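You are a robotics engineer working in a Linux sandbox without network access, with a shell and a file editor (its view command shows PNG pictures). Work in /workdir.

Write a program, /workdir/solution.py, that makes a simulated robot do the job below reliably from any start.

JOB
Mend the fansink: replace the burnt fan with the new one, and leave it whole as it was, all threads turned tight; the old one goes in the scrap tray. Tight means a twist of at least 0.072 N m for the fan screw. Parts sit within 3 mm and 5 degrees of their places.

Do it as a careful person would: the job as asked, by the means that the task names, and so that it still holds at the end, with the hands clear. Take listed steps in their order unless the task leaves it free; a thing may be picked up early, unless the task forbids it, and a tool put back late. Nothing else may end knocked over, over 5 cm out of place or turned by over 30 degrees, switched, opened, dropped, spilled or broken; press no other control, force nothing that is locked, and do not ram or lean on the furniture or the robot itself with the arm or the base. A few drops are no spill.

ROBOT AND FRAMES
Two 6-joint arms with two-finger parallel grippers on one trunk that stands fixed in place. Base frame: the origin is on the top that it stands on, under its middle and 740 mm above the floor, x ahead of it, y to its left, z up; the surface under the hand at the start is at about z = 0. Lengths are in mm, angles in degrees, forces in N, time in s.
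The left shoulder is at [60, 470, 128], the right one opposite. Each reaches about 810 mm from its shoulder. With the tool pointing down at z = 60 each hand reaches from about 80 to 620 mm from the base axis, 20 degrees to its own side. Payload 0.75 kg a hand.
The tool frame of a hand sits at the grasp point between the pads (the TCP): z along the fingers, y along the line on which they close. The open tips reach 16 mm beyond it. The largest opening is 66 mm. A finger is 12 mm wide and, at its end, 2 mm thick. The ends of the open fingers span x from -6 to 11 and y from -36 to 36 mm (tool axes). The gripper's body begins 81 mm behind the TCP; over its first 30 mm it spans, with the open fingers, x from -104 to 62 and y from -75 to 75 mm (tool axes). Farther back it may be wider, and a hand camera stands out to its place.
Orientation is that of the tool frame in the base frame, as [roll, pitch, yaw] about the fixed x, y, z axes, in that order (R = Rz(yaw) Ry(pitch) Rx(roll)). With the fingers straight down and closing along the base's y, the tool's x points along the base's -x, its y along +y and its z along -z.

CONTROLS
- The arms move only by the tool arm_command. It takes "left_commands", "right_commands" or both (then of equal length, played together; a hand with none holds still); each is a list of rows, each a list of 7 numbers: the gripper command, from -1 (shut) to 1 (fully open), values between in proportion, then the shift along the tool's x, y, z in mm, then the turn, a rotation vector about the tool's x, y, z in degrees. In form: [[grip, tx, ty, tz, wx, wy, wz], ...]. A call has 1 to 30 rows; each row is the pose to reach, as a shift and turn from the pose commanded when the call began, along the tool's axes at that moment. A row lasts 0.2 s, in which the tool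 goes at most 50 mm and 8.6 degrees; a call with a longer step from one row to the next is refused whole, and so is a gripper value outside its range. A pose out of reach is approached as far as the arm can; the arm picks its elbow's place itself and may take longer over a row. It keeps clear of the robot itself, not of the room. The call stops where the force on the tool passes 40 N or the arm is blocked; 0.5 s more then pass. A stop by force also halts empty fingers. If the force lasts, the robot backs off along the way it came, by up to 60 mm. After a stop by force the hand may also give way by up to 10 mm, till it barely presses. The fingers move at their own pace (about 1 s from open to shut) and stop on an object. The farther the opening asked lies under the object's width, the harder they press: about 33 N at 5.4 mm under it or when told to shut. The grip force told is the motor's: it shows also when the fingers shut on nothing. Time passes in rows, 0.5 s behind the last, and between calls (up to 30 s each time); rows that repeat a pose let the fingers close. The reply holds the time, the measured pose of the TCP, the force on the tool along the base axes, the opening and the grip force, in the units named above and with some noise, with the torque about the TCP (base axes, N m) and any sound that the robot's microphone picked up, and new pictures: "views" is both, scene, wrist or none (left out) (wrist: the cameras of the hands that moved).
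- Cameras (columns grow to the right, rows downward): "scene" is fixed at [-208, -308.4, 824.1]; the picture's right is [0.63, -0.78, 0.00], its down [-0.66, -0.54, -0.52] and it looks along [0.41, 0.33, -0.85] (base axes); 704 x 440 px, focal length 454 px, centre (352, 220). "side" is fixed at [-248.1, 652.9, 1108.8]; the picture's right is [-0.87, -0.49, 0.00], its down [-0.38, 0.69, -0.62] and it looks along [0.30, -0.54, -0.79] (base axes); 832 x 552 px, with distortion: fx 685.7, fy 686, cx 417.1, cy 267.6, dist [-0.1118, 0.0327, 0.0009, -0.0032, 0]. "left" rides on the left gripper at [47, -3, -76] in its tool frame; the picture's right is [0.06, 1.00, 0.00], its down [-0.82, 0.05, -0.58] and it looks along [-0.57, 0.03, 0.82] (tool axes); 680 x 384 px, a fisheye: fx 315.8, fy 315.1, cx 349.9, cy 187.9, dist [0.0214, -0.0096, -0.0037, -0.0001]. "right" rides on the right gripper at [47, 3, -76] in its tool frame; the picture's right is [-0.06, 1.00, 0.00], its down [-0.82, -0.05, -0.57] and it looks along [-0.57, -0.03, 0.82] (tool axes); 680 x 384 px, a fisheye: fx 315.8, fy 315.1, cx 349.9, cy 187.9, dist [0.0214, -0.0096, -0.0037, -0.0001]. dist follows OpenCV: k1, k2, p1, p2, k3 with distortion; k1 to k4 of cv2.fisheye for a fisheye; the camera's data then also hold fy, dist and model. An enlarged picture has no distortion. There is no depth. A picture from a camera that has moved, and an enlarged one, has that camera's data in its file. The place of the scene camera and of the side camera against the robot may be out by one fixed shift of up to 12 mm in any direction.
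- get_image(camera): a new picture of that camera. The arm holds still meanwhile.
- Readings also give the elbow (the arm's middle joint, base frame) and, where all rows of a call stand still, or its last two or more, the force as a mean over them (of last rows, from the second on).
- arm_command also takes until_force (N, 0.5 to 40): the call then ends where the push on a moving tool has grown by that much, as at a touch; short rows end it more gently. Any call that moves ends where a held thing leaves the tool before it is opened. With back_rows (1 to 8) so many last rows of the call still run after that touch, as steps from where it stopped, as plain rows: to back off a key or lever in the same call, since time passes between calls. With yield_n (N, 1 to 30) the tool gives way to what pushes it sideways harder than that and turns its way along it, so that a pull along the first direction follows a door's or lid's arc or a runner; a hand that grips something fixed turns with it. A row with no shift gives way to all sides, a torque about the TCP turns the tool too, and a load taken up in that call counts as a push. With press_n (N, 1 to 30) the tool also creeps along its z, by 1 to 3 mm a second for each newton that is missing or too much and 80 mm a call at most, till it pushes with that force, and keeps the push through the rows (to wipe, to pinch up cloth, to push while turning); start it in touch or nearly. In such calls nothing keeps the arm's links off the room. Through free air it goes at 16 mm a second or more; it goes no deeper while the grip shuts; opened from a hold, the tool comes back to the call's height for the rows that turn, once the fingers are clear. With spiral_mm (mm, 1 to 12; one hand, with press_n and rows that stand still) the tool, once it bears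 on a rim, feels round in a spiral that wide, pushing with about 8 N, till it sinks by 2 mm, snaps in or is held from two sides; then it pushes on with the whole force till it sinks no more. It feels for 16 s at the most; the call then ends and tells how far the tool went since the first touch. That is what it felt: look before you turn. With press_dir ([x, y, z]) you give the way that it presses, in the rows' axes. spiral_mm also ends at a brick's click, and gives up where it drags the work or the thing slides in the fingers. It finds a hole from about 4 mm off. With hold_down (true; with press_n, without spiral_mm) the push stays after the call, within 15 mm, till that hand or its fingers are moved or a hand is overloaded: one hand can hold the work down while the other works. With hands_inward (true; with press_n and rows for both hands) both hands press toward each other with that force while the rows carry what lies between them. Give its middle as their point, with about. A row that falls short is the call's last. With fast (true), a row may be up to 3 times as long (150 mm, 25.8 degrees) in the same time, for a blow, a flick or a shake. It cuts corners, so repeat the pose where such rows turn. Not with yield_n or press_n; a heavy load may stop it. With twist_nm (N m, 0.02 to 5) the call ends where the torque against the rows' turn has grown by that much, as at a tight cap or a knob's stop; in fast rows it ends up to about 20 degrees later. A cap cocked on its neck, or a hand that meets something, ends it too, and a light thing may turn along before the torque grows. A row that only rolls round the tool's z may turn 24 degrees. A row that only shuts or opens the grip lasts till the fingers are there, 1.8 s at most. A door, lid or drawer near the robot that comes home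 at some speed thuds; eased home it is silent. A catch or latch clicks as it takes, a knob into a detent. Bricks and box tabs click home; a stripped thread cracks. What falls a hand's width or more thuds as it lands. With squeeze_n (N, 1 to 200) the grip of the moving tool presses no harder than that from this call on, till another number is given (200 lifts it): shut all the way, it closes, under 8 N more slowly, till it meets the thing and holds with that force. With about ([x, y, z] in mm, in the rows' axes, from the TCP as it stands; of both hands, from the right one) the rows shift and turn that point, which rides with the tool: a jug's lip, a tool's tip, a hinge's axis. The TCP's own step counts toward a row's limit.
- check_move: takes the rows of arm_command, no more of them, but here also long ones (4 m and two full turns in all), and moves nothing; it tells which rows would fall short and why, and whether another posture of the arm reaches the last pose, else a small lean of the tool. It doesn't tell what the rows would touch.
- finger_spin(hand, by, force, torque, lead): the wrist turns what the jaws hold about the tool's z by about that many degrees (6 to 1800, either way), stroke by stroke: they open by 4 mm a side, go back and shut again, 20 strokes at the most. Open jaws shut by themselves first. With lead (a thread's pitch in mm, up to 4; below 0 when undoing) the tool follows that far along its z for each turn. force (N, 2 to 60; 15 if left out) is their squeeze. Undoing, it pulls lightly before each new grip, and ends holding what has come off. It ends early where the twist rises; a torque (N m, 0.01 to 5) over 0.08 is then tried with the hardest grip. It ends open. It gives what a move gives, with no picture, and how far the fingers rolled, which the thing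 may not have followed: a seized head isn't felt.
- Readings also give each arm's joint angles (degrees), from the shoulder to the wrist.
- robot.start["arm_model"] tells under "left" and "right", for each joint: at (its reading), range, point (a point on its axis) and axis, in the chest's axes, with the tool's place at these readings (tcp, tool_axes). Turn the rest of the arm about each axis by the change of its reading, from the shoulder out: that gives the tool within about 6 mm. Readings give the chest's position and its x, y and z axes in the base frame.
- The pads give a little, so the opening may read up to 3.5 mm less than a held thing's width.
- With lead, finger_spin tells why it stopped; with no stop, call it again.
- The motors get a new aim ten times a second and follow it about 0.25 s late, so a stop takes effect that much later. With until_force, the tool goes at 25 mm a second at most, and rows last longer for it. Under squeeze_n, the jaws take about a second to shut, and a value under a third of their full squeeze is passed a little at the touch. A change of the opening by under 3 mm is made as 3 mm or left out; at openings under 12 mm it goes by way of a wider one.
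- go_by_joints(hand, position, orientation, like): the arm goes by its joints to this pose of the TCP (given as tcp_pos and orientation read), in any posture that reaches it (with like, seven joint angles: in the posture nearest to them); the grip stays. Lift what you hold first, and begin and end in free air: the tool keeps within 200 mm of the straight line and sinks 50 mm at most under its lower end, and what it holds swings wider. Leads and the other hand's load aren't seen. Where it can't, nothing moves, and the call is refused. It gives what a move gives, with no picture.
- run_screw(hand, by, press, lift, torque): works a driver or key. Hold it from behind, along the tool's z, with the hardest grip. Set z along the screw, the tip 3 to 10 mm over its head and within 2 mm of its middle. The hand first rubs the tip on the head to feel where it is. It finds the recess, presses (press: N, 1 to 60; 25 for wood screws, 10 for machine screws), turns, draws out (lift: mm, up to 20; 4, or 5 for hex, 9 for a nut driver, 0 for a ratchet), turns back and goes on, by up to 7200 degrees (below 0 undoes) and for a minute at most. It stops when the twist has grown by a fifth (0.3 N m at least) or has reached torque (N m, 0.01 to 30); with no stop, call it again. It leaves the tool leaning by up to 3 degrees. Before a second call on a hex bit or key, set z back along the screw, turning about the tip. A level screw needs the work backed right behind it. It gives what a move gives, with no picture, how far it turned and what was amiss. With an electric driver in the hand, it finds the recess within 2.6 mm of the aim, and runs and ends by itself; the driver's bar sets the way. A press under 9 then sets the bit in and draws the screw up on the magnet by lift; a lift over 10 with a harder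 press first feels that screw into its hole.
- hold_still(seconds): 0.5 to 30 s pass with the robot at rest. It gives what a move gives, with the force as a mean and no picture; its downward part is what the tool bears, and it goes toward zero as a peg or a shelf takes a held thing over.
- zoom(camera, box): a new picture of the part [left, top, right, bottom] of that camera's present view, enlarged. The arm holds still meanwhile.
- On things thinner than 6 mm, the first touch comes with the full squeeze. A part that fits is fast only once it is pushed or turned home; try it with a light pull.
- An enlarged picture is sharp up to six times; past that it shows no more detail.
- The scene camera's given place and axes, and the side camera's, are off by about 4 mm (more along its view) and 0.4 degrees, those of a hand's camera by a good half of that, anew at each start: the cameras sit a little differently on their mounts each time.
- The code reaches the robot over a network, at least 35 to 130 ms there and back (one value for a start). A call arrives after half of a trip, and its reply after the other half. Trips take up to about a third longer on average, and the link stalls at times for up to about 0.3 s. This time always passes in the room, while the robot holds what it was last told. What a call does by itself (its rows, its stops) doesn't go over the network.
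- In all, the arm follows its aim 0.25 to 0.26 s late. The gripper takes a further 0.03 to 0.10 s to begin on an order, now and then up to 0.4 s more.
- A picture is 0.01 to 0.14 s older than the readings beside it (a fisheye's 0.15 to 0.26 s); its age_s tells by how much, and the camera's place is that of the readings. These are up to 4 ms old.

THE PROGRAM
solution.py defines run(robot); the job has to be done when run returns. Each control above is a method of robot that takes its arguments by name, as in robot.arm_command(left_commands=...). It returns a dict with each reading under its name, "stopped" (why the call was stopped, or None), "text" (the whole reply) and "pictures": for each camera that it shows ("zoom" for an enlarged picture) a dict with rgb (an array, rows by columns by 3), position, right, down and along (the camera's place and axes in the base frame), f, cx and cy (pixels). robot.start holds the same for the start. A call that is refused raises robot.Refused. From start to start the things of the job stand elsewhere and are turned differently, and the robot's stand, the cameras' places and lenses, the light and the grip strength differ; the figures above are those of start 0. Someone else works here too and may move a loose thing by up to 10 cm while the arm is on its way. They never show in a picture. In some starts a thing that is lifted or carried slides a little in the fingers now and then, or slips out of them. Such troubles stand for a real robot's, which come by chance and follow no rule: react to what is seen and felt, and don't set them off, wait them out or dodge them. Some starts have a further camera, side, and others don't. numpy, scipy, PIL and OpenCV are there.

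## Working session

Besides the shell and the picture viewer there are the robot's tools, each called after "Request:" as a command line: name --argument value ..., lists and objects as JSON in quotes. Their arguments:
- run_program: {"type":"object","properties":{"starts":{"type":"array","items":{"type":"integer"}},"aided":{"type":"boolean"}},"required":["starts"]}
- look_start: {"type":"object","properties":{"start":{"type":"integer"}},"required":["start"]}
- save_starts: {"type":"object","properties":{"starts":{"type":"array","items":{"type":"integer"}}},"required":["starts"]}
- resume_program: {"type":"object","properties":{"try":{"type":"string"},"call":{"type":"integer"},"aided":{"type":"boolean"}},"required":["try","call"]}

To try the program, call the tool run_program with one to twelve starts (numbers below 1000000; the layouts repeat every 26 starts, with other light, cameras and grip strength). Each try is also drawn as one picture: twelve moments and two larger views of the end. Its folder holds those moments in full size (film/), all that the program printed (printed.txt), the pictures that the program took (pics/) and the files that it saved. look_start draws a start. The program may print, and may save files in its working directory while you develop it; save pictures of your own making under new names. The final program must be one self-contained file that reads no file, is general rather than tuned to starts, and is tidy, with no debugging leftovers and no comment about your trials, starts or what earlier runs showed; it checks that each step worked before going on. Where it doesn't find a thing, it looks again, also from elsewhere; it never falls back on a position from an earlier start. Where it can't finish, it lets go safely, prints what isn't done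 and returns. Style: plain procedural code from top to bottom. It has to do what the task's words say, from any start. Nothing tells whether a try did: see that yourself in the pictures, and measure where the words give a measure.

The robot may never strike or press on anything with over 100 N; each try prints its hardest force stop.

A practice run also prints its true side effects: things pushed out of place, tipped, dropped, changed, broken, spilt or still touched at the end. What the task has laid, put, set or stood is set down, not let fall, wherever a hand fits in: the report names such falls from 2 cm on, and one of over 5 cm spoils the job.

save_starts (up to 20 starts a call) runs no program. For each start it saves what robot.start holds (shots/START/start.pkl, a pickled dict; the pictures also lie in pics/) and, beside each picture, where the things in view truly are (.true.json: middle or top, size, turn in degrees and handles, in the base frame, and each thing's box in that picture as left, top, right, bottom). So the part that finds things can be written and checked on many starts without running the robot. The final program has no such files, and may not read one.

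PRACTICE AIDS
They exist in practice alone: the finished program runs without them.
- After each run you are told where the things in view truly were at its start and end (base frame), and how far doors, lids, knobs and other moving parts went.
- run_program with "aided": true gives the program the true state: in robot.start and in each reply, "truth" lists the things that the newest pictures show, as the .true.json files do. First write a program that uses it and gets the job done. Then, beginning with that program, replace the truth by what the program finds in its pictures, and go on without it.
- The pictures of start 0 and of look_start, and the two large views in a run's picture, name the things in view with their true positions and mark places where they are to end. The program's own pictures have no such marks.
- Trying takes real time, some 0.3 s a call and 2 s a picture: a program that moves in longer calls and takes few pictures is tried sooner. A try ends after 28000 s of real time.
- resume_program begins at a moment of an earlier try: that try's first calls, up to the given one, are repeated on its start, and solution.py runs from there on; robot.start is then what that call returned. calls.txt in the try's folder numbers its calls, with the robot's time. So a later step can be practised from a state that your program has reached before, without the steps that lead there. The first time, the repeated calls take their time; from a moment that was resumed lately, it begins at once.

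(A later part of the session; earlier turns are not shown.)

```bash
cd /workdir; for r in 071_start11 071_start12 071_start10 071_start16 071_start3; do echo == $r; awk '/^DROP/{f=1} f' runs/$r/log.txt | grep "^tumbled\|^seek\|^closely\|^plan\|^take\|^LOST\|^NOTE.*passed\|^load" | sed 's/\[(.*//; s/stopped in row.*passed/passed/' | cut -c1-110 | head -26; done
```

```text
== 071_start11
LOST a part slipped out of the fingers
closely guard_edges 0.24 [113.35 261.8   20.62] 67.23
seek guard 0.38 [145.87 127.09   4.53] 52.56
seek guard 0.43 [118.17 149.26  67.98] 64.36
seek guard 0.4 [148.69 125.61  65.2 ] 88.28
seek guard 0.36 [136.71 134.69  60.98] 20.19
tumbled? 0.77 [141.85 126.92  38.3 ] 43.06 
tumbled 0.69 [139.25 128.46  36.56] 41.93
plan 183.19 0 3.19
NOTE t 358.7 left tip [138.1  121.31  88.67] w 66.1 passed its limit at 40 N (the readings are from after the 
take 0.79 [ 0.64 -2.07  2.46 -0.38  1.01  0.14]
LOST the fingers missed a part
closely guard_edges 0.22 [110.38 260.71  24.38] 67.24
seek guard 0.4 [137.35 101.62   1.04] -0.36
seek guard 0.46 [119.32 148.43  66.84] 64.55
seek guard 0.34 [137.7  124.83  28.91] 63.6
seek guard 0.38 [136.55 133.14  58.76] 20.1
tumbled? 0.79 [141.82 126.58  38.41] 42.95 
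tumbled 0.73 [139.33 128.39  36.41] 42.01
plan 183.66 0 3.66
take 0.75 [ 0.19 -1.49  2.58 -1.04  0.84  0.12]
load 0.73 [ 0.1   0.37 -0.47  0.33  0.3   0.43] 
load 0.72 [ 0.06  0.13  0.01 -0.04  0.   -0.18] 
load 0.69 [-0.01 -0.01  0.01 -0.03 -0.02 -0.01] 
load 0.53 [-0.01 -0.02 -0.   -0.02  0.03  0.02] 
closely guard_edges 0.85 [ 67.43 228.7   28.53] 1.77
== 071_start12
LOST a part slipped out of the fingers
closely guard_edges 0.23 [ -2.09 211.83  30.24] 75.21
seek guard 0.56 [202.42 241.8   70.4 ] 76.53
closely guard_edges 0.33 [218.7  239.    65.46] 76.6
tumbled? 0.64 [113.13  -6.19  43.46] 19.13 
tumbled 0.58 [101.02  21.15  40.76] 35.99
tumbled? 0.56 [104.76  22.51  66.07] 19.83 
tumbled 0.57 [106.13  20.26  57.67] 20.04
tumbled? 0.55 [241.16 241.42   1.34] 8.63 
NOTE t 329.4 left tip [260.12 236.47 139.18] w 66.0 passed its limit at 40 N (the readings are from after the 
tumbled 0.46 [261.52 221.28  46.74] 25.81
tumbled? 0.4 [ 160.29 -186.18  -14.44] 8.94 
== 071_start10
LOST a part slipped out of the fingers
closely guard_edges 0.24 [ 88.07 151.53  29.49] 88.32
seek guard 0.44 [ 83.43 170.66   7.01] 4.34
seek guard 0.5 [ 90.27 169.57   2.43] 8.4
seek guard 0.41 [109.17 147.14  57.22] 30.37
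seek guard 0.41 [ 80.67 181.2    8.29] 84.03
tumbled? 0.74 [101.06 -44.5   64.19] 32.36 
tumbled 0.56 [ 94.28 -54.25  43.52] 28.96
tumbled? 0.66 [ 98.3  -56.96  53.05] 40.89 
tumbled 0.65 [ 98.13 -28.9   38.58] 34.86
tumbled? 0.72 [243.88 128.61  21.56] 3.56 
NOTE t 352.9 left tip [262.13 124.01 167.75] w 66.0 passed its limit at 40 N (the readings are from after the 
tumbled 0.55 [234.21 112.68  14.38] 30.55
tumbled? 0.71 [105.83 -31.68  41.44] 5.49 
tumbled 0.6 [100.39 -56.1   44.75] 22.16
== 071_start16
LOST a part slipped out of the fingers
closely guard_edges 0.21 [ 73.95 239.72  22.23] 87.01
seek guard 0.46 [102.22  10.36  48.29] 86.0
seek guard 0.69 [212.96 195.63  63.9 ] 68.34
closely guard_edges 0.3 [223.56 172.98  65.34] 68.01
tumbled? 0.79 [101.55  14.46  77.68] 37.58 
tumbled 0.81 [103.56  13.29  77.61] 37.22
plan 174.56 0 -5.44
take 0.7 [-0.86 -0.87  0.36  0.23 -0.13 -0.1 ]
LOST the fingers missed a part
closely guard_edges 0.14 [  5.05 226.29  33.38] 87.23
seek guard 0.4 [108.11  10.5   62.75] 31.68
seek guard 0.55 [207.49 199.98  43.67] 71.15
closely guard_edges 0.35 [220.12 201.8   62.31] 68.31
tumbled? 0.79 [101.54  14.07  77.35] 37.31 
tumbled 0.84 [103.63  13.06  77.79] 37.22
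plan 174.67 0 -5.33
take 0.68 [-0.73 -0.86  0.33  0.51  0.23  0.04]
LOST the fingers missed a part
closely guard_edges 0.15 [  4.78 228.49  32.19] 87.17
seek guard 0.41 [99.22 23.97 67.57] 84.23
seek guard 0.44 [209.64 231.1   61.61] 67.59
seek guard 0.53 [105.21   7.02  37.92] 85.24
closely guard_edges 0.36 [110.33  -0.51  27.18] -1.48
tumbled? 0.82 [101.35  14.27  77.1 ] 37.32 
tumbled 0.81 [103.46  13.12  77.61] 37.18
== 071_start3
LOST a part slipped out of the fingers
closely guard_edges 0.22 [ 60.37 144.79  29.58] 20.07
seek guard 0.71 [107.18  97.42  57.32] 14.84
closely guard_edges 0.32 [102.17  88.73  59.83] 32.1
tumbled? 0.81 [106.35  93.07  52.42] 31.09 
tumbled 0.78 [105.61  93.43  52.27] 31.26
plan 106.62 0 16.62
take 0.67 [-0.75  0.83  0.31  0.14 -0.08 -0.14]
load 0.6 [-0.17 -1.02  0.23  0.33  0.7   0.51] 
load 0.69 [-0.03  0.06 -0.08  0.77  0.08  0.02] 
load 0.69 [ 0.    0.02 -0.05  0.28  0.06  0.03] 
load 0.68 [-0.   -0.01  0.03  0.13  0.01  0.02] 
NOTE t 364.0 left tip [ 25.66 172.77  27.9 ] w 57.0 passed its limit at 41 N (the readings are from after the 
closely guard_edges 0.79 [ 29.74 174.11  28.31] 16.79
```

```bash
cd /workdir; ls; wc -l src/*.py; cat mk.sh; cat fin.py
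```

```text
ba0.py
ba1.py
crop.py
dg.sh
drop.sh
drv.sh
e1.py
e2.py
e3.py
emb.py
fin.py
kin0.py
lf.sh
lg.py
lib0.py
mk.sh
mont.py
off.py
pics
runs
shots
solution.py
src
start0
sv.py
t1.py
t10.py
t100.py
t11.py
t12.py
t13.py
t14.py
t15.py
t16.py
t17.py
t18.py
t19.py
t2.py
t20.py
t21.py
t22.py
t23.py
t24.py
t25.py
t26.py
t27.py
t28.py
t29.py
t3.py
t30.py
t31.py
t32.py
t33.py
t34.py
t35.py
t36.py
t37.py
t38.py
t39.py
t4.py
t40.py
t41.py
t42.py
t43.py
t44.py
t45.py
t5.py
t6.py
t60.py
t61.py
t62.py
t63.py
t64.py
t65.py
t66.py
t67.py
t68.py
t69.py
t7.py
t70.py
t71.py
t72.py
t8.py
t80.py
t81.py
t82.py
t83.py
t84.py
t85.py
t86.py
t87.py
t88.py
t89.py
t9.py
t90.py
t91.py
t92.py
t93.py
t94.py
t95.py
t96.py
t97.py
t98.py
t99.py
tab.py
vis0.py
w
x0.py
x1.py
x10.py
x11.py
x12.py
x13.py
x14.py
x15.py
x16.py
x17.py
x18.py
x19.py
x2.py
x20.py
x3.py
x4.py
x5.py
x6.py
x7.py
x8.py
x9.py
   74 src/a_base.py
  256 src/b_arm.py
  215 src/c_eye.py
  130 src/d_parts.py
   33 src/dev.py
  251 src/e_find.py
  166 src/f_screws.py
  242 src/g_carry.py
  201 src/h_driver.py
  238 src/i_job.py
 1806 total
#!/bin/bash
cat src/[a-z]_*.py src/dev.py $1 > solution.py; python3 -c "import ast;ast.parse(open('solution.py').read())"
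python3 - <<'PY'
import ast,builtins
src=open('/workdir/solution.py').read(); t=ast.parse(src)
defined={n.name for n in ast.walk(t) if isinstance(n,(ast.FunctionDef,ast.ClassDef,ast.ExceptHandler))}|{n.id for n in ast.walk(t) if isinstance(n,ast.Name) and isinstance(n.ctx,ast.Store)}|{a.arg for n in ast.walk(t) if isinstance(n,ast.arguments) for a in n.args+[x for x in (n.vararg,n.kwarg) if x]}|set(dir(builtins))|{'np','cv2','Rotation','pickle'}
used={n.id for n in ast.walk(t) if isinstance(n,ast.Name) and isinstance(n.ctx,ast.Load)}
print('undefined',used-defined,'unused',[n.name for n in t.body if isinstance(n,ast.FunctionDef) and n.name not in used])
PY
"""Build the final solution.py from src/, without the tracing."""
import ast, builtins, glob, re
src = "".join(open(p).read() for p in sorted(glob.glob("src/[a-z]_*.py")))
out = []
for l in src.split("\n"):
    if re.match(r'\s*(trace|note|record|save)\(', l) or re.match(r'\s*view\["last_fit"\] =', l):
        continue
    out.append(l.replace("except Lost as trouble:", "except Lost:"))
text = "\n".join(out)
t = ast.parse(text)
defined = {n.name for n in ast.walk(t) if isinstance(n, (ast.FunctionDef, ast.ClassDef, ast.ExceptHandler))} | {n.id for n in ast.walk(t) if isinstance(n, ast.Name) and isinstance(n.ctx, ast.Store)} | {a.arg for n in ast.walk(t) if isinstance(n, ast.arguments) for a in n.args + [x for x in (n.vararg, n.kwarg) if x]} | set(dir(builtins)) | {"np", "cv2", "Rotation"}
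used = {n.id for n in ast.walk(t) if isinstance(n, ast.Name) and isinstance(n.ctx, ast.Load)}
print("undefined", used - defined)
print("unused top-level", [n.name for n in t.body if isinstance(n, (ast.FunctionDef, ast.ClassDef)) and n.name not in used],
      [x.id for n in t.body if isinstance(n, ast.Assign) for tg in n.targets for x in ast.walk(tg) if isinstance(x, ast.Name) and x.id not in used])
for f in t.body:
    if isinstance(f, ast.FunctionDef):
        st = {n.id for n in ast.walk(f) if isinstance(n, ast.Name) and isinstance(n.ctx, ast.Store)} | {a.arg for a in f.args.args}
        ld = {n.id for n in ast.walk(f) if isinstance(n, ast.Name) and isinstance(n.ctx, ast.Load)}
        if st - ld - {"_"}:
            print("unused in", f.name, st - ld - {"_"})
print("long lines", [(i + 1, len(l)) for i, l in enumerate(out) if len(l) > 120])
print("lines", len(out))
open("solution.py", "w").write(text)
```

```bash
cd /workdir; cat src/a_base.py src/b_arm.py
```

```text
"""Mend the fansink.

1. The right hand undoes the two fan screws with its fingers; they stay in their holes.
2. The left hand sets the burnt fan, with the guard and the screws on it, in the scrap tray.
3. The right hand puts the new fan on the heat sink's pins.
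4. The left hand brings the guard back, with the screws hanging in it.
5. The right hand runs the screws in with its fingers.
6. The right hand tightens them with the screwdriver, and stands that in its rack again.

Things are found by fitting their edges in the hand cameras' pictures. The jig's plate
serves as the landmark that corrects the arms' readings. Lengths are in mm, angles in degrees.
"""

import cv2
import numpy as np
from scipy.spatial.transform import Rotation

inv = np.linalg.inv
norm = np.linalg.norm


class Trouble(Exception):
    """A step could not be done."""


# ---------------------------------------------------------------- poses

def frame(R=np.eye(3), p=(0, 0, 0)):
    T = np.eye(4)
    T[:3, :3], T[:3, 3] = R, p
    return T


def turn(vector):
    return Rotation.from_rotvec(vector, degrees=True).as_matrix()


def rotvec(T):
    return Rotation.from_matrix(T[:3, :3]).as_rotvec(degrees=True)


def apply(T, points):
    return np.asarray(points, float) @ T[:3, :3].T + T[:3, 3]


def upright(x, y, z=0.0, yaw=0.0):
    return frame(turn([0, 0, yaw]), (x, y, z))


def shifted(T, by):
    return frame(T[:3, :3], T[:3, 3] + by)


def yaw_of(T):
    return float(np.degrees(np.arctan2(T[1, 0], T[0, 0])))


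def levelled(T, z):
    return upright(T[0, 3], T[1, 3], z, yaw_of(T))


def squared(T):
    """A square part's pose, taken by the quarter turn that is nearest to the base's axes."""
    return T @ upright(0, 0, 0, -90 * round(yaw_of(T) / 90))


def wrap(angle, period=360.0):
    return (angle + period / 2) % period - period / 2


def gap(goal, T):
    """Shift and turn (base axes) that take the pose T to the goal."""
    return np.r_[goal[:3, 3] - T[:3, 3], rotvec(goal @ inv(T))]


# ---------------------------------------------------------------- the arms

TIP = np.array([0.0, 0.0, 16.0])       # the fingers' ends in the tool frame
OPENING = 66.0
CRUISE = 200.0                         # the tool's height on long ways
JOINTS = [0, 1, 3, 4, 5, 6]
BODY_MIDDLE, BODY_HALF = np.array([-21.0, 0.0]), np.array([83.0, 75.0])    # the gripper's body in the tool frame
BODY_CORNERS = [(x, side * y, -81) for x, y in ((-104, 45), (-60, 75), (62, 75)) for side in (-1, 1)]
TRUNK_RADIUS = 20.0
FREE_UP_TO = 280.0                     # further ahead the leaflets stand in the gripper's way
PLAY = np.array([0.18, 0.72, 0.28, 0.16, 0.26, 0.12])   # half of each joint's dead band


def new_hand(robot, name):
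    """All that is known of one arm: its model, its readings and its errors."""
    model = robot.start["arm_model"][name]
    chest = np.array(robot.start["chest position"], float)
    axes = np.array(model["axis"], float)[JOINTS]
    hand = {
        "robot": robot, "name": name, "grip": 1.0, "slack": np.zeros(6),
        "axes": axes / norm(axes, axis=1, keepdims=True),
        "points": np.array(model["point"], float)[JOINTS] + chest,
        "at": np.array(model["at"], float)[JOINTS],
        "range": np.array(model["range"], float)[JOINTS],
        "home": frame(nearest_rotation(np.array(model["tool_axes"]).T), model["tcp"] + chest),
        "offsets": np.zeros(6), "residue": np.zeros(6), "sightings": [],
    }
    hand["told_mount"] = inv(hand["home"]) @ camera_pose(robot.start["pictures"][name])
    hand["mount"] = hand["told_mount"]
    take_readings(hand, robot.start)
    return hand


def nearest_rotation(M):
    U, _, V = np.linalg.svd(M)
    return U @ V


def camera_pose(picture):
    axes = np.array([picture["right"], picture["down"], picture["along"]]).T
    return frame(nearest_rotation(axes), picture["position"])


def forward(hand, q):
    """The tool's pose at the joint angles q, and its Jacobian (per degree)."""
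    T, axes, points = np.eye(4), [], []
    for axis, point, R in zip(hand["axes"], hand["points"], turn(hand["axes"] * (q - hand["at"])[:, None])):
        axes.append(T[:3, :3] @ axis)
        points.append(apply(T, point))
        T = T @ frame(R, point - R @ point)
    T = T @ hand["home"]
    return T, np.vstack([np.radians(np.cross(axes, T[:3, 3] - points)).T, np.transpose(axes)])


def joints_for(hand, T, q):
    for _ in range(20):
        here, J = forward(hand, q)
        step = np.linalg.solve(J.T @ J + 1e-4 * np.eye(6), J.T @ gap(T, here))
        q = q + step / max(1.0, np.abs(step).max() / 20)
        if np.abs(step).max() < 1e-3:
            break
    return q


def take_readings(hand, reply):
    name = hand["name"]
    R = Rotation.from_euler("xyz", reply[name + "_orientation"], degrees=True).as_matrix()
    read = frame(R, reply[name + "_tcp_pos"])
    hand["q"] = joints_for(hand, read, np.array(reply[name + "_joint angles"], float)[JOINTS])
    hand["width"] = reply[name + "_gripper_width"]
    hand["force"] = np.array(reply.get(name + "_mean force", reply[name + "_contact_force"]))


def tool(hand, q=None):
    """Where the tool truly is, as far as the pictures have shown."""
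    T = forward(hand, (hand["q"] if q is None else q) + hand["offsets"])[0]
    return frame(turn(hand["residue"][3:]) @ T[:3, :3], T[:3, 3] + hand["residue"][:3])


def joints_to_reach(hand, goal, q):
    bare = frame(turn(-hand["residue"][3:]) @ goal[:3, :3], goal[:3, 3] - hand["residue"][:3])
    return joints_for(hand, bare, q + hand["offsets"]) - hand["offsets"]


def anchor(hand, q, true_tool, learn=True):
    """Take in a measured pose of the tool at the readings q; all such sightings give the joints' offsets."""
    if learn:
        hand["sightings"].append((q, true_tool))
        weight = np.array([2.0, 2.0, 2.0, 4.0, 4.0, 4.0]) / np.sqrt(1 + len(hand["sightings"]) / 4)
        doubt = np.array([4.0, 1.5, 1.5, 2.5, 2.5, 3.0, 20.0, 20.0, 4.0])
        for _ in range(3):
            H, g = np.diag(doubt ** -2), -np.r_[hand["offsets"], 0, 0, 0] / doubt ** 2
            for seen_at, seen in hand["sightings"]:
                T, J = forward(hand, seen_at + hand["offsets"])
                A = np.c_[J, np.eye(6, 3)] * weight[:, None]
                H, g = H + A.T @ A, g + A.T @ (gap(seen, T) * weight)
            hand["offsets"] = hand["offsets"] + np.linalg.solve(H, g)[:6]
    hand["residue"] = gap(true_tool, forward(hand, q + hand["offsets"])[0])


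def pointing_down(tip, facing):
    """The tool's pose with the fingers' ends at tip and the camera on the side `facing`."""
    return frame(turn([0, 0, facing]) @ np.diag([1.0, -1.0, -1.0]), tip) @ frame(p=-TIP)


def tip_of(hand):
    return apply(tool(hand), TIP)


def wrist_room(hand, pose):
    """How many degrees the wrist's roll stays from its stops at a pose of the tool."""
    return hand["range"][5, 1] - abs(wrap(joints_to_reach(hand, pose, hand["q"])[5]))


def room_for(pose, posts=()):
    """How far the gripper's body stays from the trunk, from upright posts (x, y, radius), the leaflets and the tray."""
    posts, corners = np.array([(0, 0, TRUNK_RADIUS), *posts]), apply(pose, BODY_CORNERS)
    level = np.c_[posts[:, :2], np.full(len(posts), corners[:, 2].mean())]
    beside = np.abs(apply(inv(pose), level)[:, :2] - BODY_MIDDLE) - BODY_HALF
    clear = norm(np.maximum(beside, 0), axis=1) + np.minimum(beside.max(1), 0) - posts[:, 2]
    return min(*clear, FREE_UP_TO - corners[:, 0].max(), corners[:, 2].min() - TRAY_RIM)


def over(point):
    """The tool pointing down at a point, turned sideways where the leaflets leave no room."""
    return pointing_down(point, 180 if point[0] - BODY_CORNERS[0][0] < FREE_UP_TO - 15 else 265)


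def path_to(hand, goal, step, q):
    """Joint angles along the straight way to the goal, with the wrist's roll kept in range."""
    start = tool(hand, q)
    for extra in (0, -360, 360):
        relative = inv(start) @ goal
        roll = np.degrees(np.arctan2(relative[1, 0] - relative[0, 1], relative[0, 0] + relative[1, 1]))
        lean = rotvec(relative[:3, :3] @ turn([0, 0, -roll]))
        roll += extra
        if abs(roll) > 350:
            continue
        shift = goal[:3, 3] - start[:3, 3]
        count = int(max(1, np.ceil(max(norm(shift) / step, np.hypot(roll, norm(lean)) / 7.0))))
        path = [q]
        for share in np.arange(1, count + 1) / count:
            R = start[:3, :3] @ turn(lean * share) @ turn([0, 0, roll * share])
            path.append(joints_to_reach(hand, frame(R, start[:3, 3] + shift * share), path[-1]))
        if abs(path[-1][5]) < hand["range"][5, 1] - 2:
            return path[1:]
    raise Trouble("the wrist cannot turn that far")


def row(hand, T):
    return [hand["grip"], *map(float, T[:3, 3]), *map(float, rotvec(T))]


def command(hand, rows, **options):
    reply = hand["robot"].arm_command(**{hand["name"] + "_commands": rows}, **options)
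    take_readings(hand, reply)
    note(hand, reply)
    return reply


def follow(hand, path, **options):
    """Run through joint angles, aiming past each joint's dead band. Gives why it stopped, or None."""
    for first in range(0, len(path), 30):
        part, before = path[first:first + 30], hand["q"]
        aimed = inv(forward(hand, before + hand["slack"])[0])
        rows, slack, last = [], hand["slack"], before
        for q in part:
            slack = np.clip(slack + PLAY * (q - last) / 0.06, -PLAY, PLAY) if len(path) > 1 \
                else PLAY * np.tanh((q - last) / np.where((q - last) * slack > 0, 0.04, 0.1))
            rows.append(row(hand, aimed @ forward(hand, q + slack)[0]))
            last = q
        stopped = command(hand, rows, **options)["stopped"]
        if stopped:
            hand["slack"] = np.zeros(6)
            return stopped
        moved, slack = hand["q"] - before, slack + part[-1] - hand["q"]
        trust = 0.4 * np.clip((np.abs(moved) - 0.08) / 0.1, 0, 1)
        sliding = PLAY * np.sign(moved if len(part) < 3 else hand["q"] - part[-3])
        hand["slack"] = np.clip(slack + trust * (sliding - slack), -PLAY - 0.12, PLAY + 0.12)
    return None


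def move(hand, *goals, step=35.0, **options):
    path = [hand["q"]]
    for goal in goals:
        path += path_to(hand, goal, step, path[-1])
    return follow(hand, path[1:], **options)


def rise(hand, z, step=12.0):
    """Take the fingers' ends straight up to the height z."""
    if z > tip_of(hand)[2]:
        move(hand, shifted(tool(hand), (0, 0, z - tip_of(hand)[2])), step=step)


def travel(hand, goal, step=35.0):
    """Go round the trunk to a pose, up first and down last."""
    start = tool(hand)
    z = float(np.median([start[2, 3], goal[2, 3], CRUISE]))
    a, b = complex(*start[:2, 3]), complex(*goal[:2, 3])
    middle = np.sqrt(abs(a) * abs(b)) * np.exp(0.5j * (np.angle(a) + np.angle(b)))
    way = [frame(start[:3, :3], (a.real, a.imag, z))] if z > start[2, 3] + 10 else []
    if abs(np.angle(a) - np.angle(b)) > 0.6:
        way.append(pointing_down((middle.real, middle.imag, z - TIP[2]), 180))
    if z > goal[2, 3] + 10:
        way.append(frame(goal[:3, :3], (b.real, b.imag, z)))
    return move(hand, *way, goal, step=step)


def settle(hand, goal, point=TIP, across=0.5, height=0.6, angle=0.8, pace=3.0, tries=12):
    """Nudge the arm until a point that rides with the tool is at its place. Tells whether it got there."""
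    wound = np.zeros(6)
    first = int(abs(apply(goal, point) - apply(tool(hand), point))[2] / pace)
    for attempt in range(-first, tries + 1):
        T, before = tool(hand), hand["q"]
        miss, lean = apply(goal, point) - apply(T, point), rotvec(goal @ inv(T))
        ease = 1 + max(attempt, 0) / tries
        trace("  settle", hand["name"], attempt, miss, lean, hand["slack"])
        if norm(miss[:2]) < across * ease and abs(miss[2]) < height * ease and norm(lean) < angle * ease:
            return True
        if attempt == tries:
            return False
        miss[2] = np.clip(miss[2], -pace, pace)
        J = forward(hand, before + hand["offsets"])[1]
        J[:3] += np.radians(np.cross(J[3:].T, T[:3, :3] @ point)).T
        weight = 1 / np.array([across, across, min(height, 1.0), angle, angle, angle])
        A, cost = J * weight[:, None], np.array([1.0, 0.5, 0.5, 0.3, 0.5, 0.3])
        wanted = A.T @ (np.r_[miss, lean] * weight)
        nudge = np.linalg.solve(A.T @ A + np.diag(cost), wanted)
        if norm(lean) < angle * ease:          # reversing a joint with much play is what costs accuracy
            cost = cost + (nudge * hand["slack"] < 0) * 40 * PLAY ** 2
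            nudge = np.linalg.solve(A.T @ A + np.diag(cost), wanted)
        nudge *= 0.85 / max(1.0, norm(miss) / 6, norm(lean) / 5)
        if follow(hand, [before + nudge]):
            return False
        stuck = np.abs(hand["q"] - before) < 0.3 * np.abs(nudge)
        more = np.clip(wound + 0.7 * nudge * stuck, -0.4, 0.4) - wound
        wound, hand["slack"] = wound + more, hand["slack"] - more


def roll(hand, width, by=0.0):
    """Set the fingers, then roll the wrist, with the other joints' aims in the middle of their dead bands."""
    before, others = hand["q"], np.array([1, 1, 1, 1, 1, 0])
    centred = inv(forward(hand, before + hand["slack"] * others)[0]) @ forward(hand, before)[0]
    rows = [row(hand, centred)]
    hand["grip"] = float(np.clip(2 * width / OPENING - 1, -1, 1))
    count = max(1, int(np.ceil(abs(by) / 23.5)))
    rows += [row(hand, centred @ upright(0, 0, 0, by * k / count)) for k in range(count + 1)]
    stopped = command(hand, rows)["stopped"]
    hand["slack"] = np.zeros(6) if stopped else np.clip((before - hand["q"]) * others, -PLAY, PLAY)
    return stopped


def facing_of(hand):
    return yaw_of(tool(hand)) % 360
```

```bash
cd /workdir; cat src/c_eye.py src/d_parts.py
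```

```text
# ---------------------------------------------------------------- pictures and edge fitting

GREY, YELLOW, RED, BLUE = range(4)
CHANNELS = np.array([[1 / 3, 1 / 3, 1 / 3], [0.5, 0.5, -1], [1, -0.5, -0.5], [-0.7, -0.3, 1]], np.float32)
NEAR_BOX = [165, 0, 535, 200]
WIDE_BOX = [90, 0, 610, 200]
CLOSE_BOX = [305, 105, 395, 195]


def prepared(picture):
    channels = cv2.GaussianBlur(picture["rgb"].astype(np.float32) @ CHANNELS.T, (0, 0), 0.8)
    return {"rgb": picture["rgb"], "channels": channels, "f": picture["f"], "mask": None,
            "centre": np.array([picture["cx"], picture["cy"]]) - 0.5, "told": camera_pose(picture)}


def look(hand, box=NEAR_BOX):
    """An enlarged picture from the hand's camera, with the readings that belong to it."""
    take_readings(hand, hand["robot"].hold_still(seconds=0.5))
    view = prepared(hand["robot"].zoom(camera=hand["name"], box=box)["pictures"]["zoom"])
    view["q"], view["mask"] = hand["q"], finger_mask(view, hand)
    record(hand, view)
    return view


def eye(hand, view):
    return tool(hand, view["q"]) @ hand["mount"]


def pixels(view, Q):
    return view["centre"] + view["f"] * Q[..., :2] / np.maximum(Q[..., 2:], 1e-3)


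def sample(image, uv):
    uv = uv.astype(np.float32)
    return cv2.remap(image, uv[..., 0], uv[..., 1], cv2.INTER_LINEAR, borderMode=cv2.BORDER_REPLICATE)


# An edge model is an array of rows: point, tangent, channel and sign. Seen from
# above, the side left of the tangent is the brighter one if the sign is 1, the
# darker one if it is -1, and either if it is 0. A part's model is a function that
# gives its edges as they show from the point `at`, in the part's own frame.

def line(a, b, channel, sign, step=2.0, trim=1.0):
    a, b = np.array(a, float), np.array(b, float)
    length = norm(b - a)
    along = np.linspace(trim, length - trim, max(2, int((length - 2 * trim) / step) + 1))
    tangent = (b - a) / length
    return np.c_[a + along[:, None] * tangent, np.tile([*tangent, channel, sign], (len(along), 1))]


def circle(x, y, z, radius, channel, sign, count=12):
    a = (np.arange(count) + 0.5) * 2 * np.pi / count
    ones = np.ones(count)
    return np.c_[x + radius * np.cos(a), y + radius * np.sin(a), z * ones,
                 -np.sin(a), np.cos(a), 0 * ones, channel * ones, sign * ones]


def sides(half_x, half_y, at):
    """The four sides of a box, anticlockwise, and whether each faces the point `at`."""
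    corners = [(half_x, -half_y), (half_x, half_y), (-half_x, half_y), (-half_x, -half_y)]
    facing = (at[0] > half_x, at[1] > half_y, at[0] < -half_x, at[1] < -half_y)
    return [(corners[k], corners[(k + 1) % 4], facing[k]) for k in range(4)]


def outline(half_x, half_y, bottom, top, at, channel, sign, step=2.0, trim=2.0):
    return np.vstack([line((*a, bottom if facing else top), (*b, bottom if facing else top), channel, sign, step, trim)
                      for a, b, facing in sides(half_x, half_y, at)])


def placed(T, edges):
    return np.c_[apply(T, edges[:, :3]), edges[:, 3:6] @ T[:3, :3].T, edges[:, 6:]]


def unhidden(edges, at, low, high, T=np.eye(4)):
    """The edges that a box (from low to high in the frame T) doesn't hide from the point `at`."""
    at = apply(inv(T), at)
    ray = apply(inv(T), edges[:, :3]) - at
    ray[np.abs(ray) < 1e-9] = 1e-9
    a, b = (np.array(low) - at) / ray, (np.array(high) - at) / ray
    enters, leaves = np.minimum(a, b).max(1), np.maximum(a, b).min(1)
    return edges[(enters > leaves) | (leaves < 0) | (enters > 1 - 0.3 / norm(ray, axis=1))]


def in_sight(view, Q):
    uv = pixels(view, Q)
    rows, columns = view["rgb"].shape[:2]
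    inside = (Q[..., 2] > 5) & (uv > 3).all(-1) & (uv < [columns - 4, rows - 4]).all(-1)
    if view["mask"] is None:
        return inside
    at = np.clip(uv, 0, [columns - 1, rows - 1]).astype(int)
    return inside & (view["mask"][at[..., 1], at[..., 0]] == 0)


def nearest_edges(view, T, edges, reach):
    """For each model point, the best step in the picture along its normal: place, normal and strength."""
    Q = apply(T, edges[:, :3])
    uv = pixels(view, Q)
    tangent = pixels(view, Q + 0.05 * edges[:, 3:6] @ T[:3, :3].T) - uv
    tangent /= norm(tangent, axis=1, keepdims=True) + 1e-12
    normal = np.c_[-tangent[:, 1], tangent[:, 0]]
    s, each = np.arange(-reach - 1.5, reach + 1.51, 0.5), np.arange(len(edges))
    across = uv[:, None] + s[None, :, None] * normal[:, None]
    profile = sum(sample(view["channels"], across + k * tangent[:, None]) for k in (-1, 0, 1))
    profile = profile[each, :, edges[:, 6].astype(int)] / 3
    step, s = profile[:, :-4] - profile[:, 4:], s[2:-2]
    step = np.where(edges[:, 7:] == 0, np.abs(step), step * edges[:, 7:])
    peak = (step[:, 1:-1] >= step[:, :-2]) & (step[:, 1:-1] > step[:, 2:])
    merit = peak * np.sqrt(np.maximum(step[:, 1:-1], 0)) * np.exp(-0.5 * (s[1:-1] / (0.8 * reach)) ** 2)
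    k = merit.argmax(1) + 1
    a, b, c = step[each, k - 1], step[each, k], step[each, k + 1]
    offset = s[k] + np.clip(0.25 * (a - c) / np.minimum(a - 2 * b + c, -1e-6), -0.5, 0.5)
    return uv + offset[:, None] * normal, normal, np.where(peak[each, k - 1], b, 0)


def fit(view, T, model, reaches=(8, 5, 3, 2, 2), stiffness=(0.01,) * 3 + (1.0,) * 3, weak=4.0):
    """Refine the pose T of a model in the camera's frame. Gives the pose and the share of edges found."""
    start, share = T, 0.0
    hold = np.array(stiffness, float)
    for reach in reaches:
        edges = model(inv(T)[:3, 3])
        edges = edges[in_sight(view, apply(T, edges[:, :3]))]
        if len(edges) < 20:
            return T, 0.0
        found, normal, strength = nearest_edges(view, T, edges, reach)
        sure = np.clip(strength / (3 * weak), 0, 1) * (strength > weak)
        for scale in (0.5, 0.5, 0.25, 0.25, 0.25):
            Q = apply(T, edges[:, :3])
            miss = ((found - pixels(view, Q)) * normal).sum(1)
            G = (np.c_[normal, -(normal * Q[:, :2]).sum(1) / Q[:, 2]] * view["f"] / Q[:, 2:]) @ T[:3, :3]
            J = np.c_[G, np.radians(np.cross(edges[:, :3], G))]
            w = sure / (1 + (miss / (reach * scale)) ** 2) ** 2
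            away = inv(start) @ T
            d = np.linalg.solve(J.T @ (J * w[:, None]) + np.diag(hold),
                                J.T @ (w * miss) - hold * np.r_[away[:3, 3], rotvec(away)])
            T = T @ frame(turn(d[3:]), d[:3])
        share = float(np.mean((sure > 0) & (np.abs(miss) < 1.0)))
    view["last_fit"] = (T, edges, (sure > 0) & (np.abs(miss) < 1.0))
    return T, share


def from_above(view, camera, z, centre, span, cell):
    """The picture laid onto the plane at height z (rows along x, columns along y), and what of it is in sight."""
    steps = np.arange(-int(span / cell), int(span / cell) + 1) * cell
    X, Y = np.meshgrid(centre[0] + steps, centre[1] + steps, indexing="ij")
    Q = apply(inv(camera), np.dstack([X, Y, np.full_like(X, z)]))
    return sample(view["channels"], pixels(view, Q)), in_sight(view, Q), X, Y


def sweep(view, camera, edges, z, centre, span, yaws, cell=1.0, keep=3, soft=3.0):
    """The likeliest places (x, y, yaw) of a flat edge model on the plane at height z."""
    size = int(norm(edges[:, :2], axis=1).max() / cell) + 2
    flat, seen, X, Y = from_above(view, camera, z, centre, span + size * cell, cell)
    flat, slopes = cv2.GaussianBlur(flat, (0, 0), 1.3), {}
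    powers = np.where(edges[:, 7] == 0, 2, 1)          # squaring a direction drops its sign
    for channel, power in set(zip(edges[:, 6].astype(int), powers)):
        along_x, along_y = np.gradient(flat[..., channel])
        slope = ((along_x + 1j * along_y) * seen / (np.hypot(along_x, along_y) + soft)) ** power
        slopes[channel, power] = np.dstack([slope.real, slope.imag]).astype(np.float32)
    scores = []
    for yaw in yaws:
        turned, score = placed(upright(0, 0, 0, yaw), edges), 0
        at = np.round(turned[:, :2] / cell).astype(int) + size
        brighter = ((1j * turned[:, 3] - turned[:, 4]) * np.where(edges[:, 7] < 0, -1, 1)) ** powers
        for (channel, power), slope in slopes.items():
            kernel = np.zeros((2 * size + 1, 2 * size + 1, 2), np.float32)
            own = (edges[:, 6] == channel) & (powers == power)
            np.add.at(kernel, (at[own, 0], at[own, 1]), np.c_[brighter.real, brighter.imag][own])
            score = score + cv2.matchTemplate(slope, kernel, cv2.TM_CCORR)
        scores.append(score)
    scores, places = np.array(scores), []
    for _ in range(keep):
        k, i, j = np.unravel_index(scores.argmax(), scores.shape)
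        places.append((X[i + size, j + size], Y[i + size, j + size], yaws[k]))
        scores[max(0, k - 2):k + 3, max(0, i - 6):i + 7, max(0, j - 6):j + 7] = -np.inf
    return places


# ---------------------------------------------------------------- the fingers in their camera

def finger_corners(width, side):
    """A finger's outline: far up its outer edge, round its end, far up its inner edge."""
    points = np.array([(13.4, 18.3, -14.0), (7.6, 4.4, 16.0), (8.4, 0.0, 16.0), (-1.3, 0.0, 16.0), (-16.7, 4.3, -24.0)])
    return (points + [0, width / 2, 0]) * [1, side, 1]


def finger_edges(width):
    edges = []
    for side in (-1, 1):
        corners = finger_corners(width, side)
        for a, b in ((0, 1), (2, 3), (3, 4)):
            edges.append(line(corners[a], corners[b], GREY, 0, 0.6 if a == 2 else 1.5, 1.2))
    return np.vstack(edges)


def finger_mask(view, hand):
    mask = np.zeros(view["rgb"].shape[:2], np.uint8)
    for side in (-1, 1):
        uv = pixels(view, apply(inv(hand["mount"]), finger_corners(hand["width"], side)))
        uv = np.vstack([[uv[0, 0] + side * 900, 2000], uv[0] + [side * 900, -30], uv, [uv[-1, 0], 2000]])
        cv2.fillPoly(mask, [np.round(uv).astype(np.int32)], 1)
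    return cv2.dilate(mask, np.ones((9, 9), np.uint8))


def calibrate_mount(hand, view):
    """Find the camera's place on the hand from the open fingers' outlines."""
    edges, bare = finger_edges(hand["width"]), dict(view, mask=None)
    fits = [fit(bare, inv(hand["told_mount"]) @ frame(p=(x, y, 0)), lambda at: edges,
                (20, 12, 7, 4, 2, 2), (0.01,) * 3 + (30.0,) * 3) for x in (-4, 0, 4) for y in (-3, 3)]
    T, share = max(fits, key=lambda f: f[1])
    trace("mount", hand["name"], share, inv(T)[:3, 3], gap(inv(T), hand["told_mount"]))
    if share > 0.7:
        hand["mount"] = inv(T)
    return share > 0.7


# ---------------------------------------------------------------- the parts (mm, z up from each one's underside)

HALF = 30.0                            # half the width of a fan and of the guard
HOLE = 24.5                            # their holes, from the middle lines
SINK_TOP, FAN_HEIGHT, GUARD_HEIGHT = 38.0, 25.0, 7.0
FAN_TOP = SINK_TOP + FAN_HEIGHT
GUARD_TOP = FAN_TOP + GUARD_HEIGHT
PIN_TOP = 69.0
HEAD_HEIGHT, SCREW_LENGTH = 4.0, 40.0
THREAD_TURNS, THREAD_DEPTH = 4.0, 2.8
TRAY_FLOOR, TRAY_RIM = 4.0, 35.0
HANDLE_TOP, HANDLE_RADIUS = 134.0, 15.0
DRIVER_LENGTH, HOLE_DEPTH = 130.0, 27.0
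CAP = ((13.4, 117.8), (13.35, 124.4), (9.0, 130.0))    # the rings of the screwdriver's cap: radius and height
CORNERS = HOLE * np.array([(1, -1), (-1, 1), (1, 1), (-1, -1)])
FAN_MIDDLE = np.array([0.0, 0.0, FAN_HEIGHT / 2])
ABOVE = np.array([0.0, 0.0, 1000.0])


def plate_edges(at):
    edges = [outline(56.05, 72.1, 0, 7.05, at, YELLOW, 1, 3)]
    for x, y in ((49.15, 65.2), (49.15, -65.2), (-49.15, 65.2), (-49.15, -65.2)):
        edges += [circle(x, y, 9.4, 1.3, GREY, -1, 8), circle(x, y, 9.4, 3.4, YELLOW, -1, 10)]
    edges = unhidden(np.vstack(edges), at, (-39, -51, 0), (39, 51, 22))
    edges = unhidden(edges, at, (-34, -46, 0), (34, 46, SINK_TOP))
    return unhidden(edges, at, (-HALF - 1.5, -HALF - 1.5, SINK_TOP), (HALF + 1.5, HALF + 1.5, GUARD_TOP + 1))


def fin_edges(at):
    edges = []
    for y in np.outer([-1, 1], 44.55 - 2.97 * np.arange(4)).ravel():
        edges += [line((-33, y - 0.55, SINK_TOP), (33, y - 0.55, SINK_TOP), GREY, 1, 2, 1),
                  line((33, y + 0.55, SINK_TOP), (-33, y + 0.55, SINK_TOP), GREY, 1, 2, 1)]
    return np.vstack(edges)


def guard_edges(at):
    top, wires = GUARD_HEIGHT, GUARD_HEIGHT - 0.1
    edges = [outline(HALF, HALF, 0, top, at, GREY, -1), circle(0, 0, top, 27.85, GREY, 0, 36)]
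    for side in (-0.62, 0.62):
        for radius in (7, 14, 21):
            spoke = line((radius + 2, side, wires), (radius + 5, side, wires), GREY, 0, 3, 0)
            edges.append(circle(0, 0, wires, radius + side, GREY, 0, radius))
            edges += [placed(upright(0, 0, 0, yaw), spoke) for yaw in (0, 90, 180, 270)]
    return np.vstack(edges)


def fan_face(z, sign):
    edges = [line((*a, z), (*b, z), GREY, sign, 2.5, 4) for a, b, _ in sides(HALF, HALF, ABOVE)]
    edges += [circle(x, y, z, 2.6, GREY, -sign, 8) for x, y in CORNERS]
    return np.vstack(edges + [circle(0, 0, z, 28.05, GREY, -sign, 40)])


def ring_edges(at):
    """The blue ring on the new fan's hub, which only its top has."""
    return np.vstack([circle(0, 0, 23.3, 7.15, BLUE, 1, 16), circle(0, 0, 23.3, 5.4, BLUE, -1, 12)])


def fan_edges(at):
    return np.vstack([fan_face(FAN_HEIGHT, 1), ring_edges(at)])


def tumbled_fan_edges(at):
    """The new fan from any side: its outline, and its top or its struts where these are turned toward `at`."""
    edges, walls = [], sides(HALF, HALF, at)
    for k, (a, b, facing) in enumerate(walls):
        edges += [line((*a, z), (*b, z), GREY, 0, 2.0, 4)
                  for z, seen in ((FAN_HEIGHT, at[2] > FAN_HEIGHT), (0, at[2] < 0)) if seen != facing]
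        if facing != walls[k - 1][2]:
            corner = np.array(a) * (1 - 1 / HALF)
            edges.append(line((*corner, 0), (*corner, FAN_HEIGHT), GREY, 0))
    slope = (at - FAN_MIDDLE)[2] / norm(at - FAN_MIDDLE)
    if slope > 0.3:
        edges.append(fan_edges(at))
    if slope < -0.3:
        strut = np.vstack([line((13, 2, 0), (27, 2, 0), GREY, 1, 2.5), line((27, -2, 0), (13, -2, 0), GREY, 1, 2.5)])
        edges += [fan_face(0, -1)] + [placed(upright(0, 0, 0, yaw), strut) for yaw in (0, 90, 180, 270)]
    return np.vstack(edges)


def blade_edges(at):
    """The upper edges of a fan's seven blades, which tell its four quarter turns apart."""
    points = [(4.5, -11.1, 21), (6.8, -14.5, 21), (10.9, -16.8, 21), (16.2, -17.7, 21)]
    blade = np.vstack([line(a, b, GREY, -1, 1.5, 0.5) for a, b in zip(points, points[1:])])
    return np.vstack([placed(upright(0, 0, 0, k * 360 / 7), blade) for k in range(7)])


def head_edges(at):
    """A screw's head, with z from its top: the ring round the recess, the near foot and the far shoulder."""
    foot, shoulder = circle(0, 0, -HEAD_HEIGHT, 4.5, GREY, 0, 48), circle(0, 0, -1.2, 4.5, GREY, 0, 48)
    return np.vstack([circle(0, 0, 0, 3.62, GREY, 0, 40), circle(0, 0, 0, 2.87, GREY, 0, 40),
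                      foot[foot[:, :2] @ at[:2] > 0], shoulder[shoulder[:, :2] @ at[:2] < 0]])


def tray_edges(at):
    edges = []
    for k, (a, b, facing) in enumerate(sides(88.0, 64.3, at)):
        if not facing:
            edges.append(line((*a, 35 if k % 2 else 32.5), (*b, 35 if k % 2 else 32.5), RED, 1, 4, 4))
    return np.vstack(edges + [line((*a, TRAY_RIM), (*b, TRAY_RIM), GREY, -1, 4, 4)
                              for a, b, facing in sides(75.5, 60.7, at) if not facing])


def held_driver_edges(at):
    """The screwdriver, with z from its tip and x across two flats: its red cap, and its dark hexagon's lower end."""
    foot, shoulder, top = (circle(0, 0, z, radius, RED, 1, 48) for radius, z in CAP)
    wall = ((at - foot[:, :3]) * foot[:, :3])[:, :2].sum(1) > 0
    slope = ((at - top[:, :3]) * np.cross(top[:, 3:6], top[:, :3] - shoulder[:, :3])).sum(1) > 0
    shoulder[wall, 6:], top[slope, 6:] = (GREY, 0), (GREY, 0)
    edges = [foot[wall], shoulder[slope], top]
    return np.vstack(edges + [line((*a, 71.3), (*b, 71.3), GREY, -1, 1.0) for a, b, facing in flats(at) if facing])


def flats(at):
    """The six sides of the screwdriver's handle, and whether each faces the point `at`."""
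    corners = [16.1 * np.array([np.cos(a), np.sin(a)]) for a in np.radians(np.arange(-30, 331, 60))]
    return [(a, b, (at[:2] - a) @ (a + b) > 0) for a, b in zip(corners, corners[1:])]


def driver_edges(at):
    """The screwdriver where no fingers cover the outline of its hexagon."""
    walls = flats(at)
    return np.vstack([held_driver_edges(at)] + [line(*[(*a, CAP[0][1]), (*a, 71.3)][::1 if facing else -1], GREY, -1, 2)
                                                for k, (a, _, facing) in enumerate(walls) if facing != walls[k - 1][2]])


def hole_edges(at):
    """The screwdriver's hole in the top of its rack."""
    return circle(0, 0, 0, 3.25, GREY, -1, 40)
```

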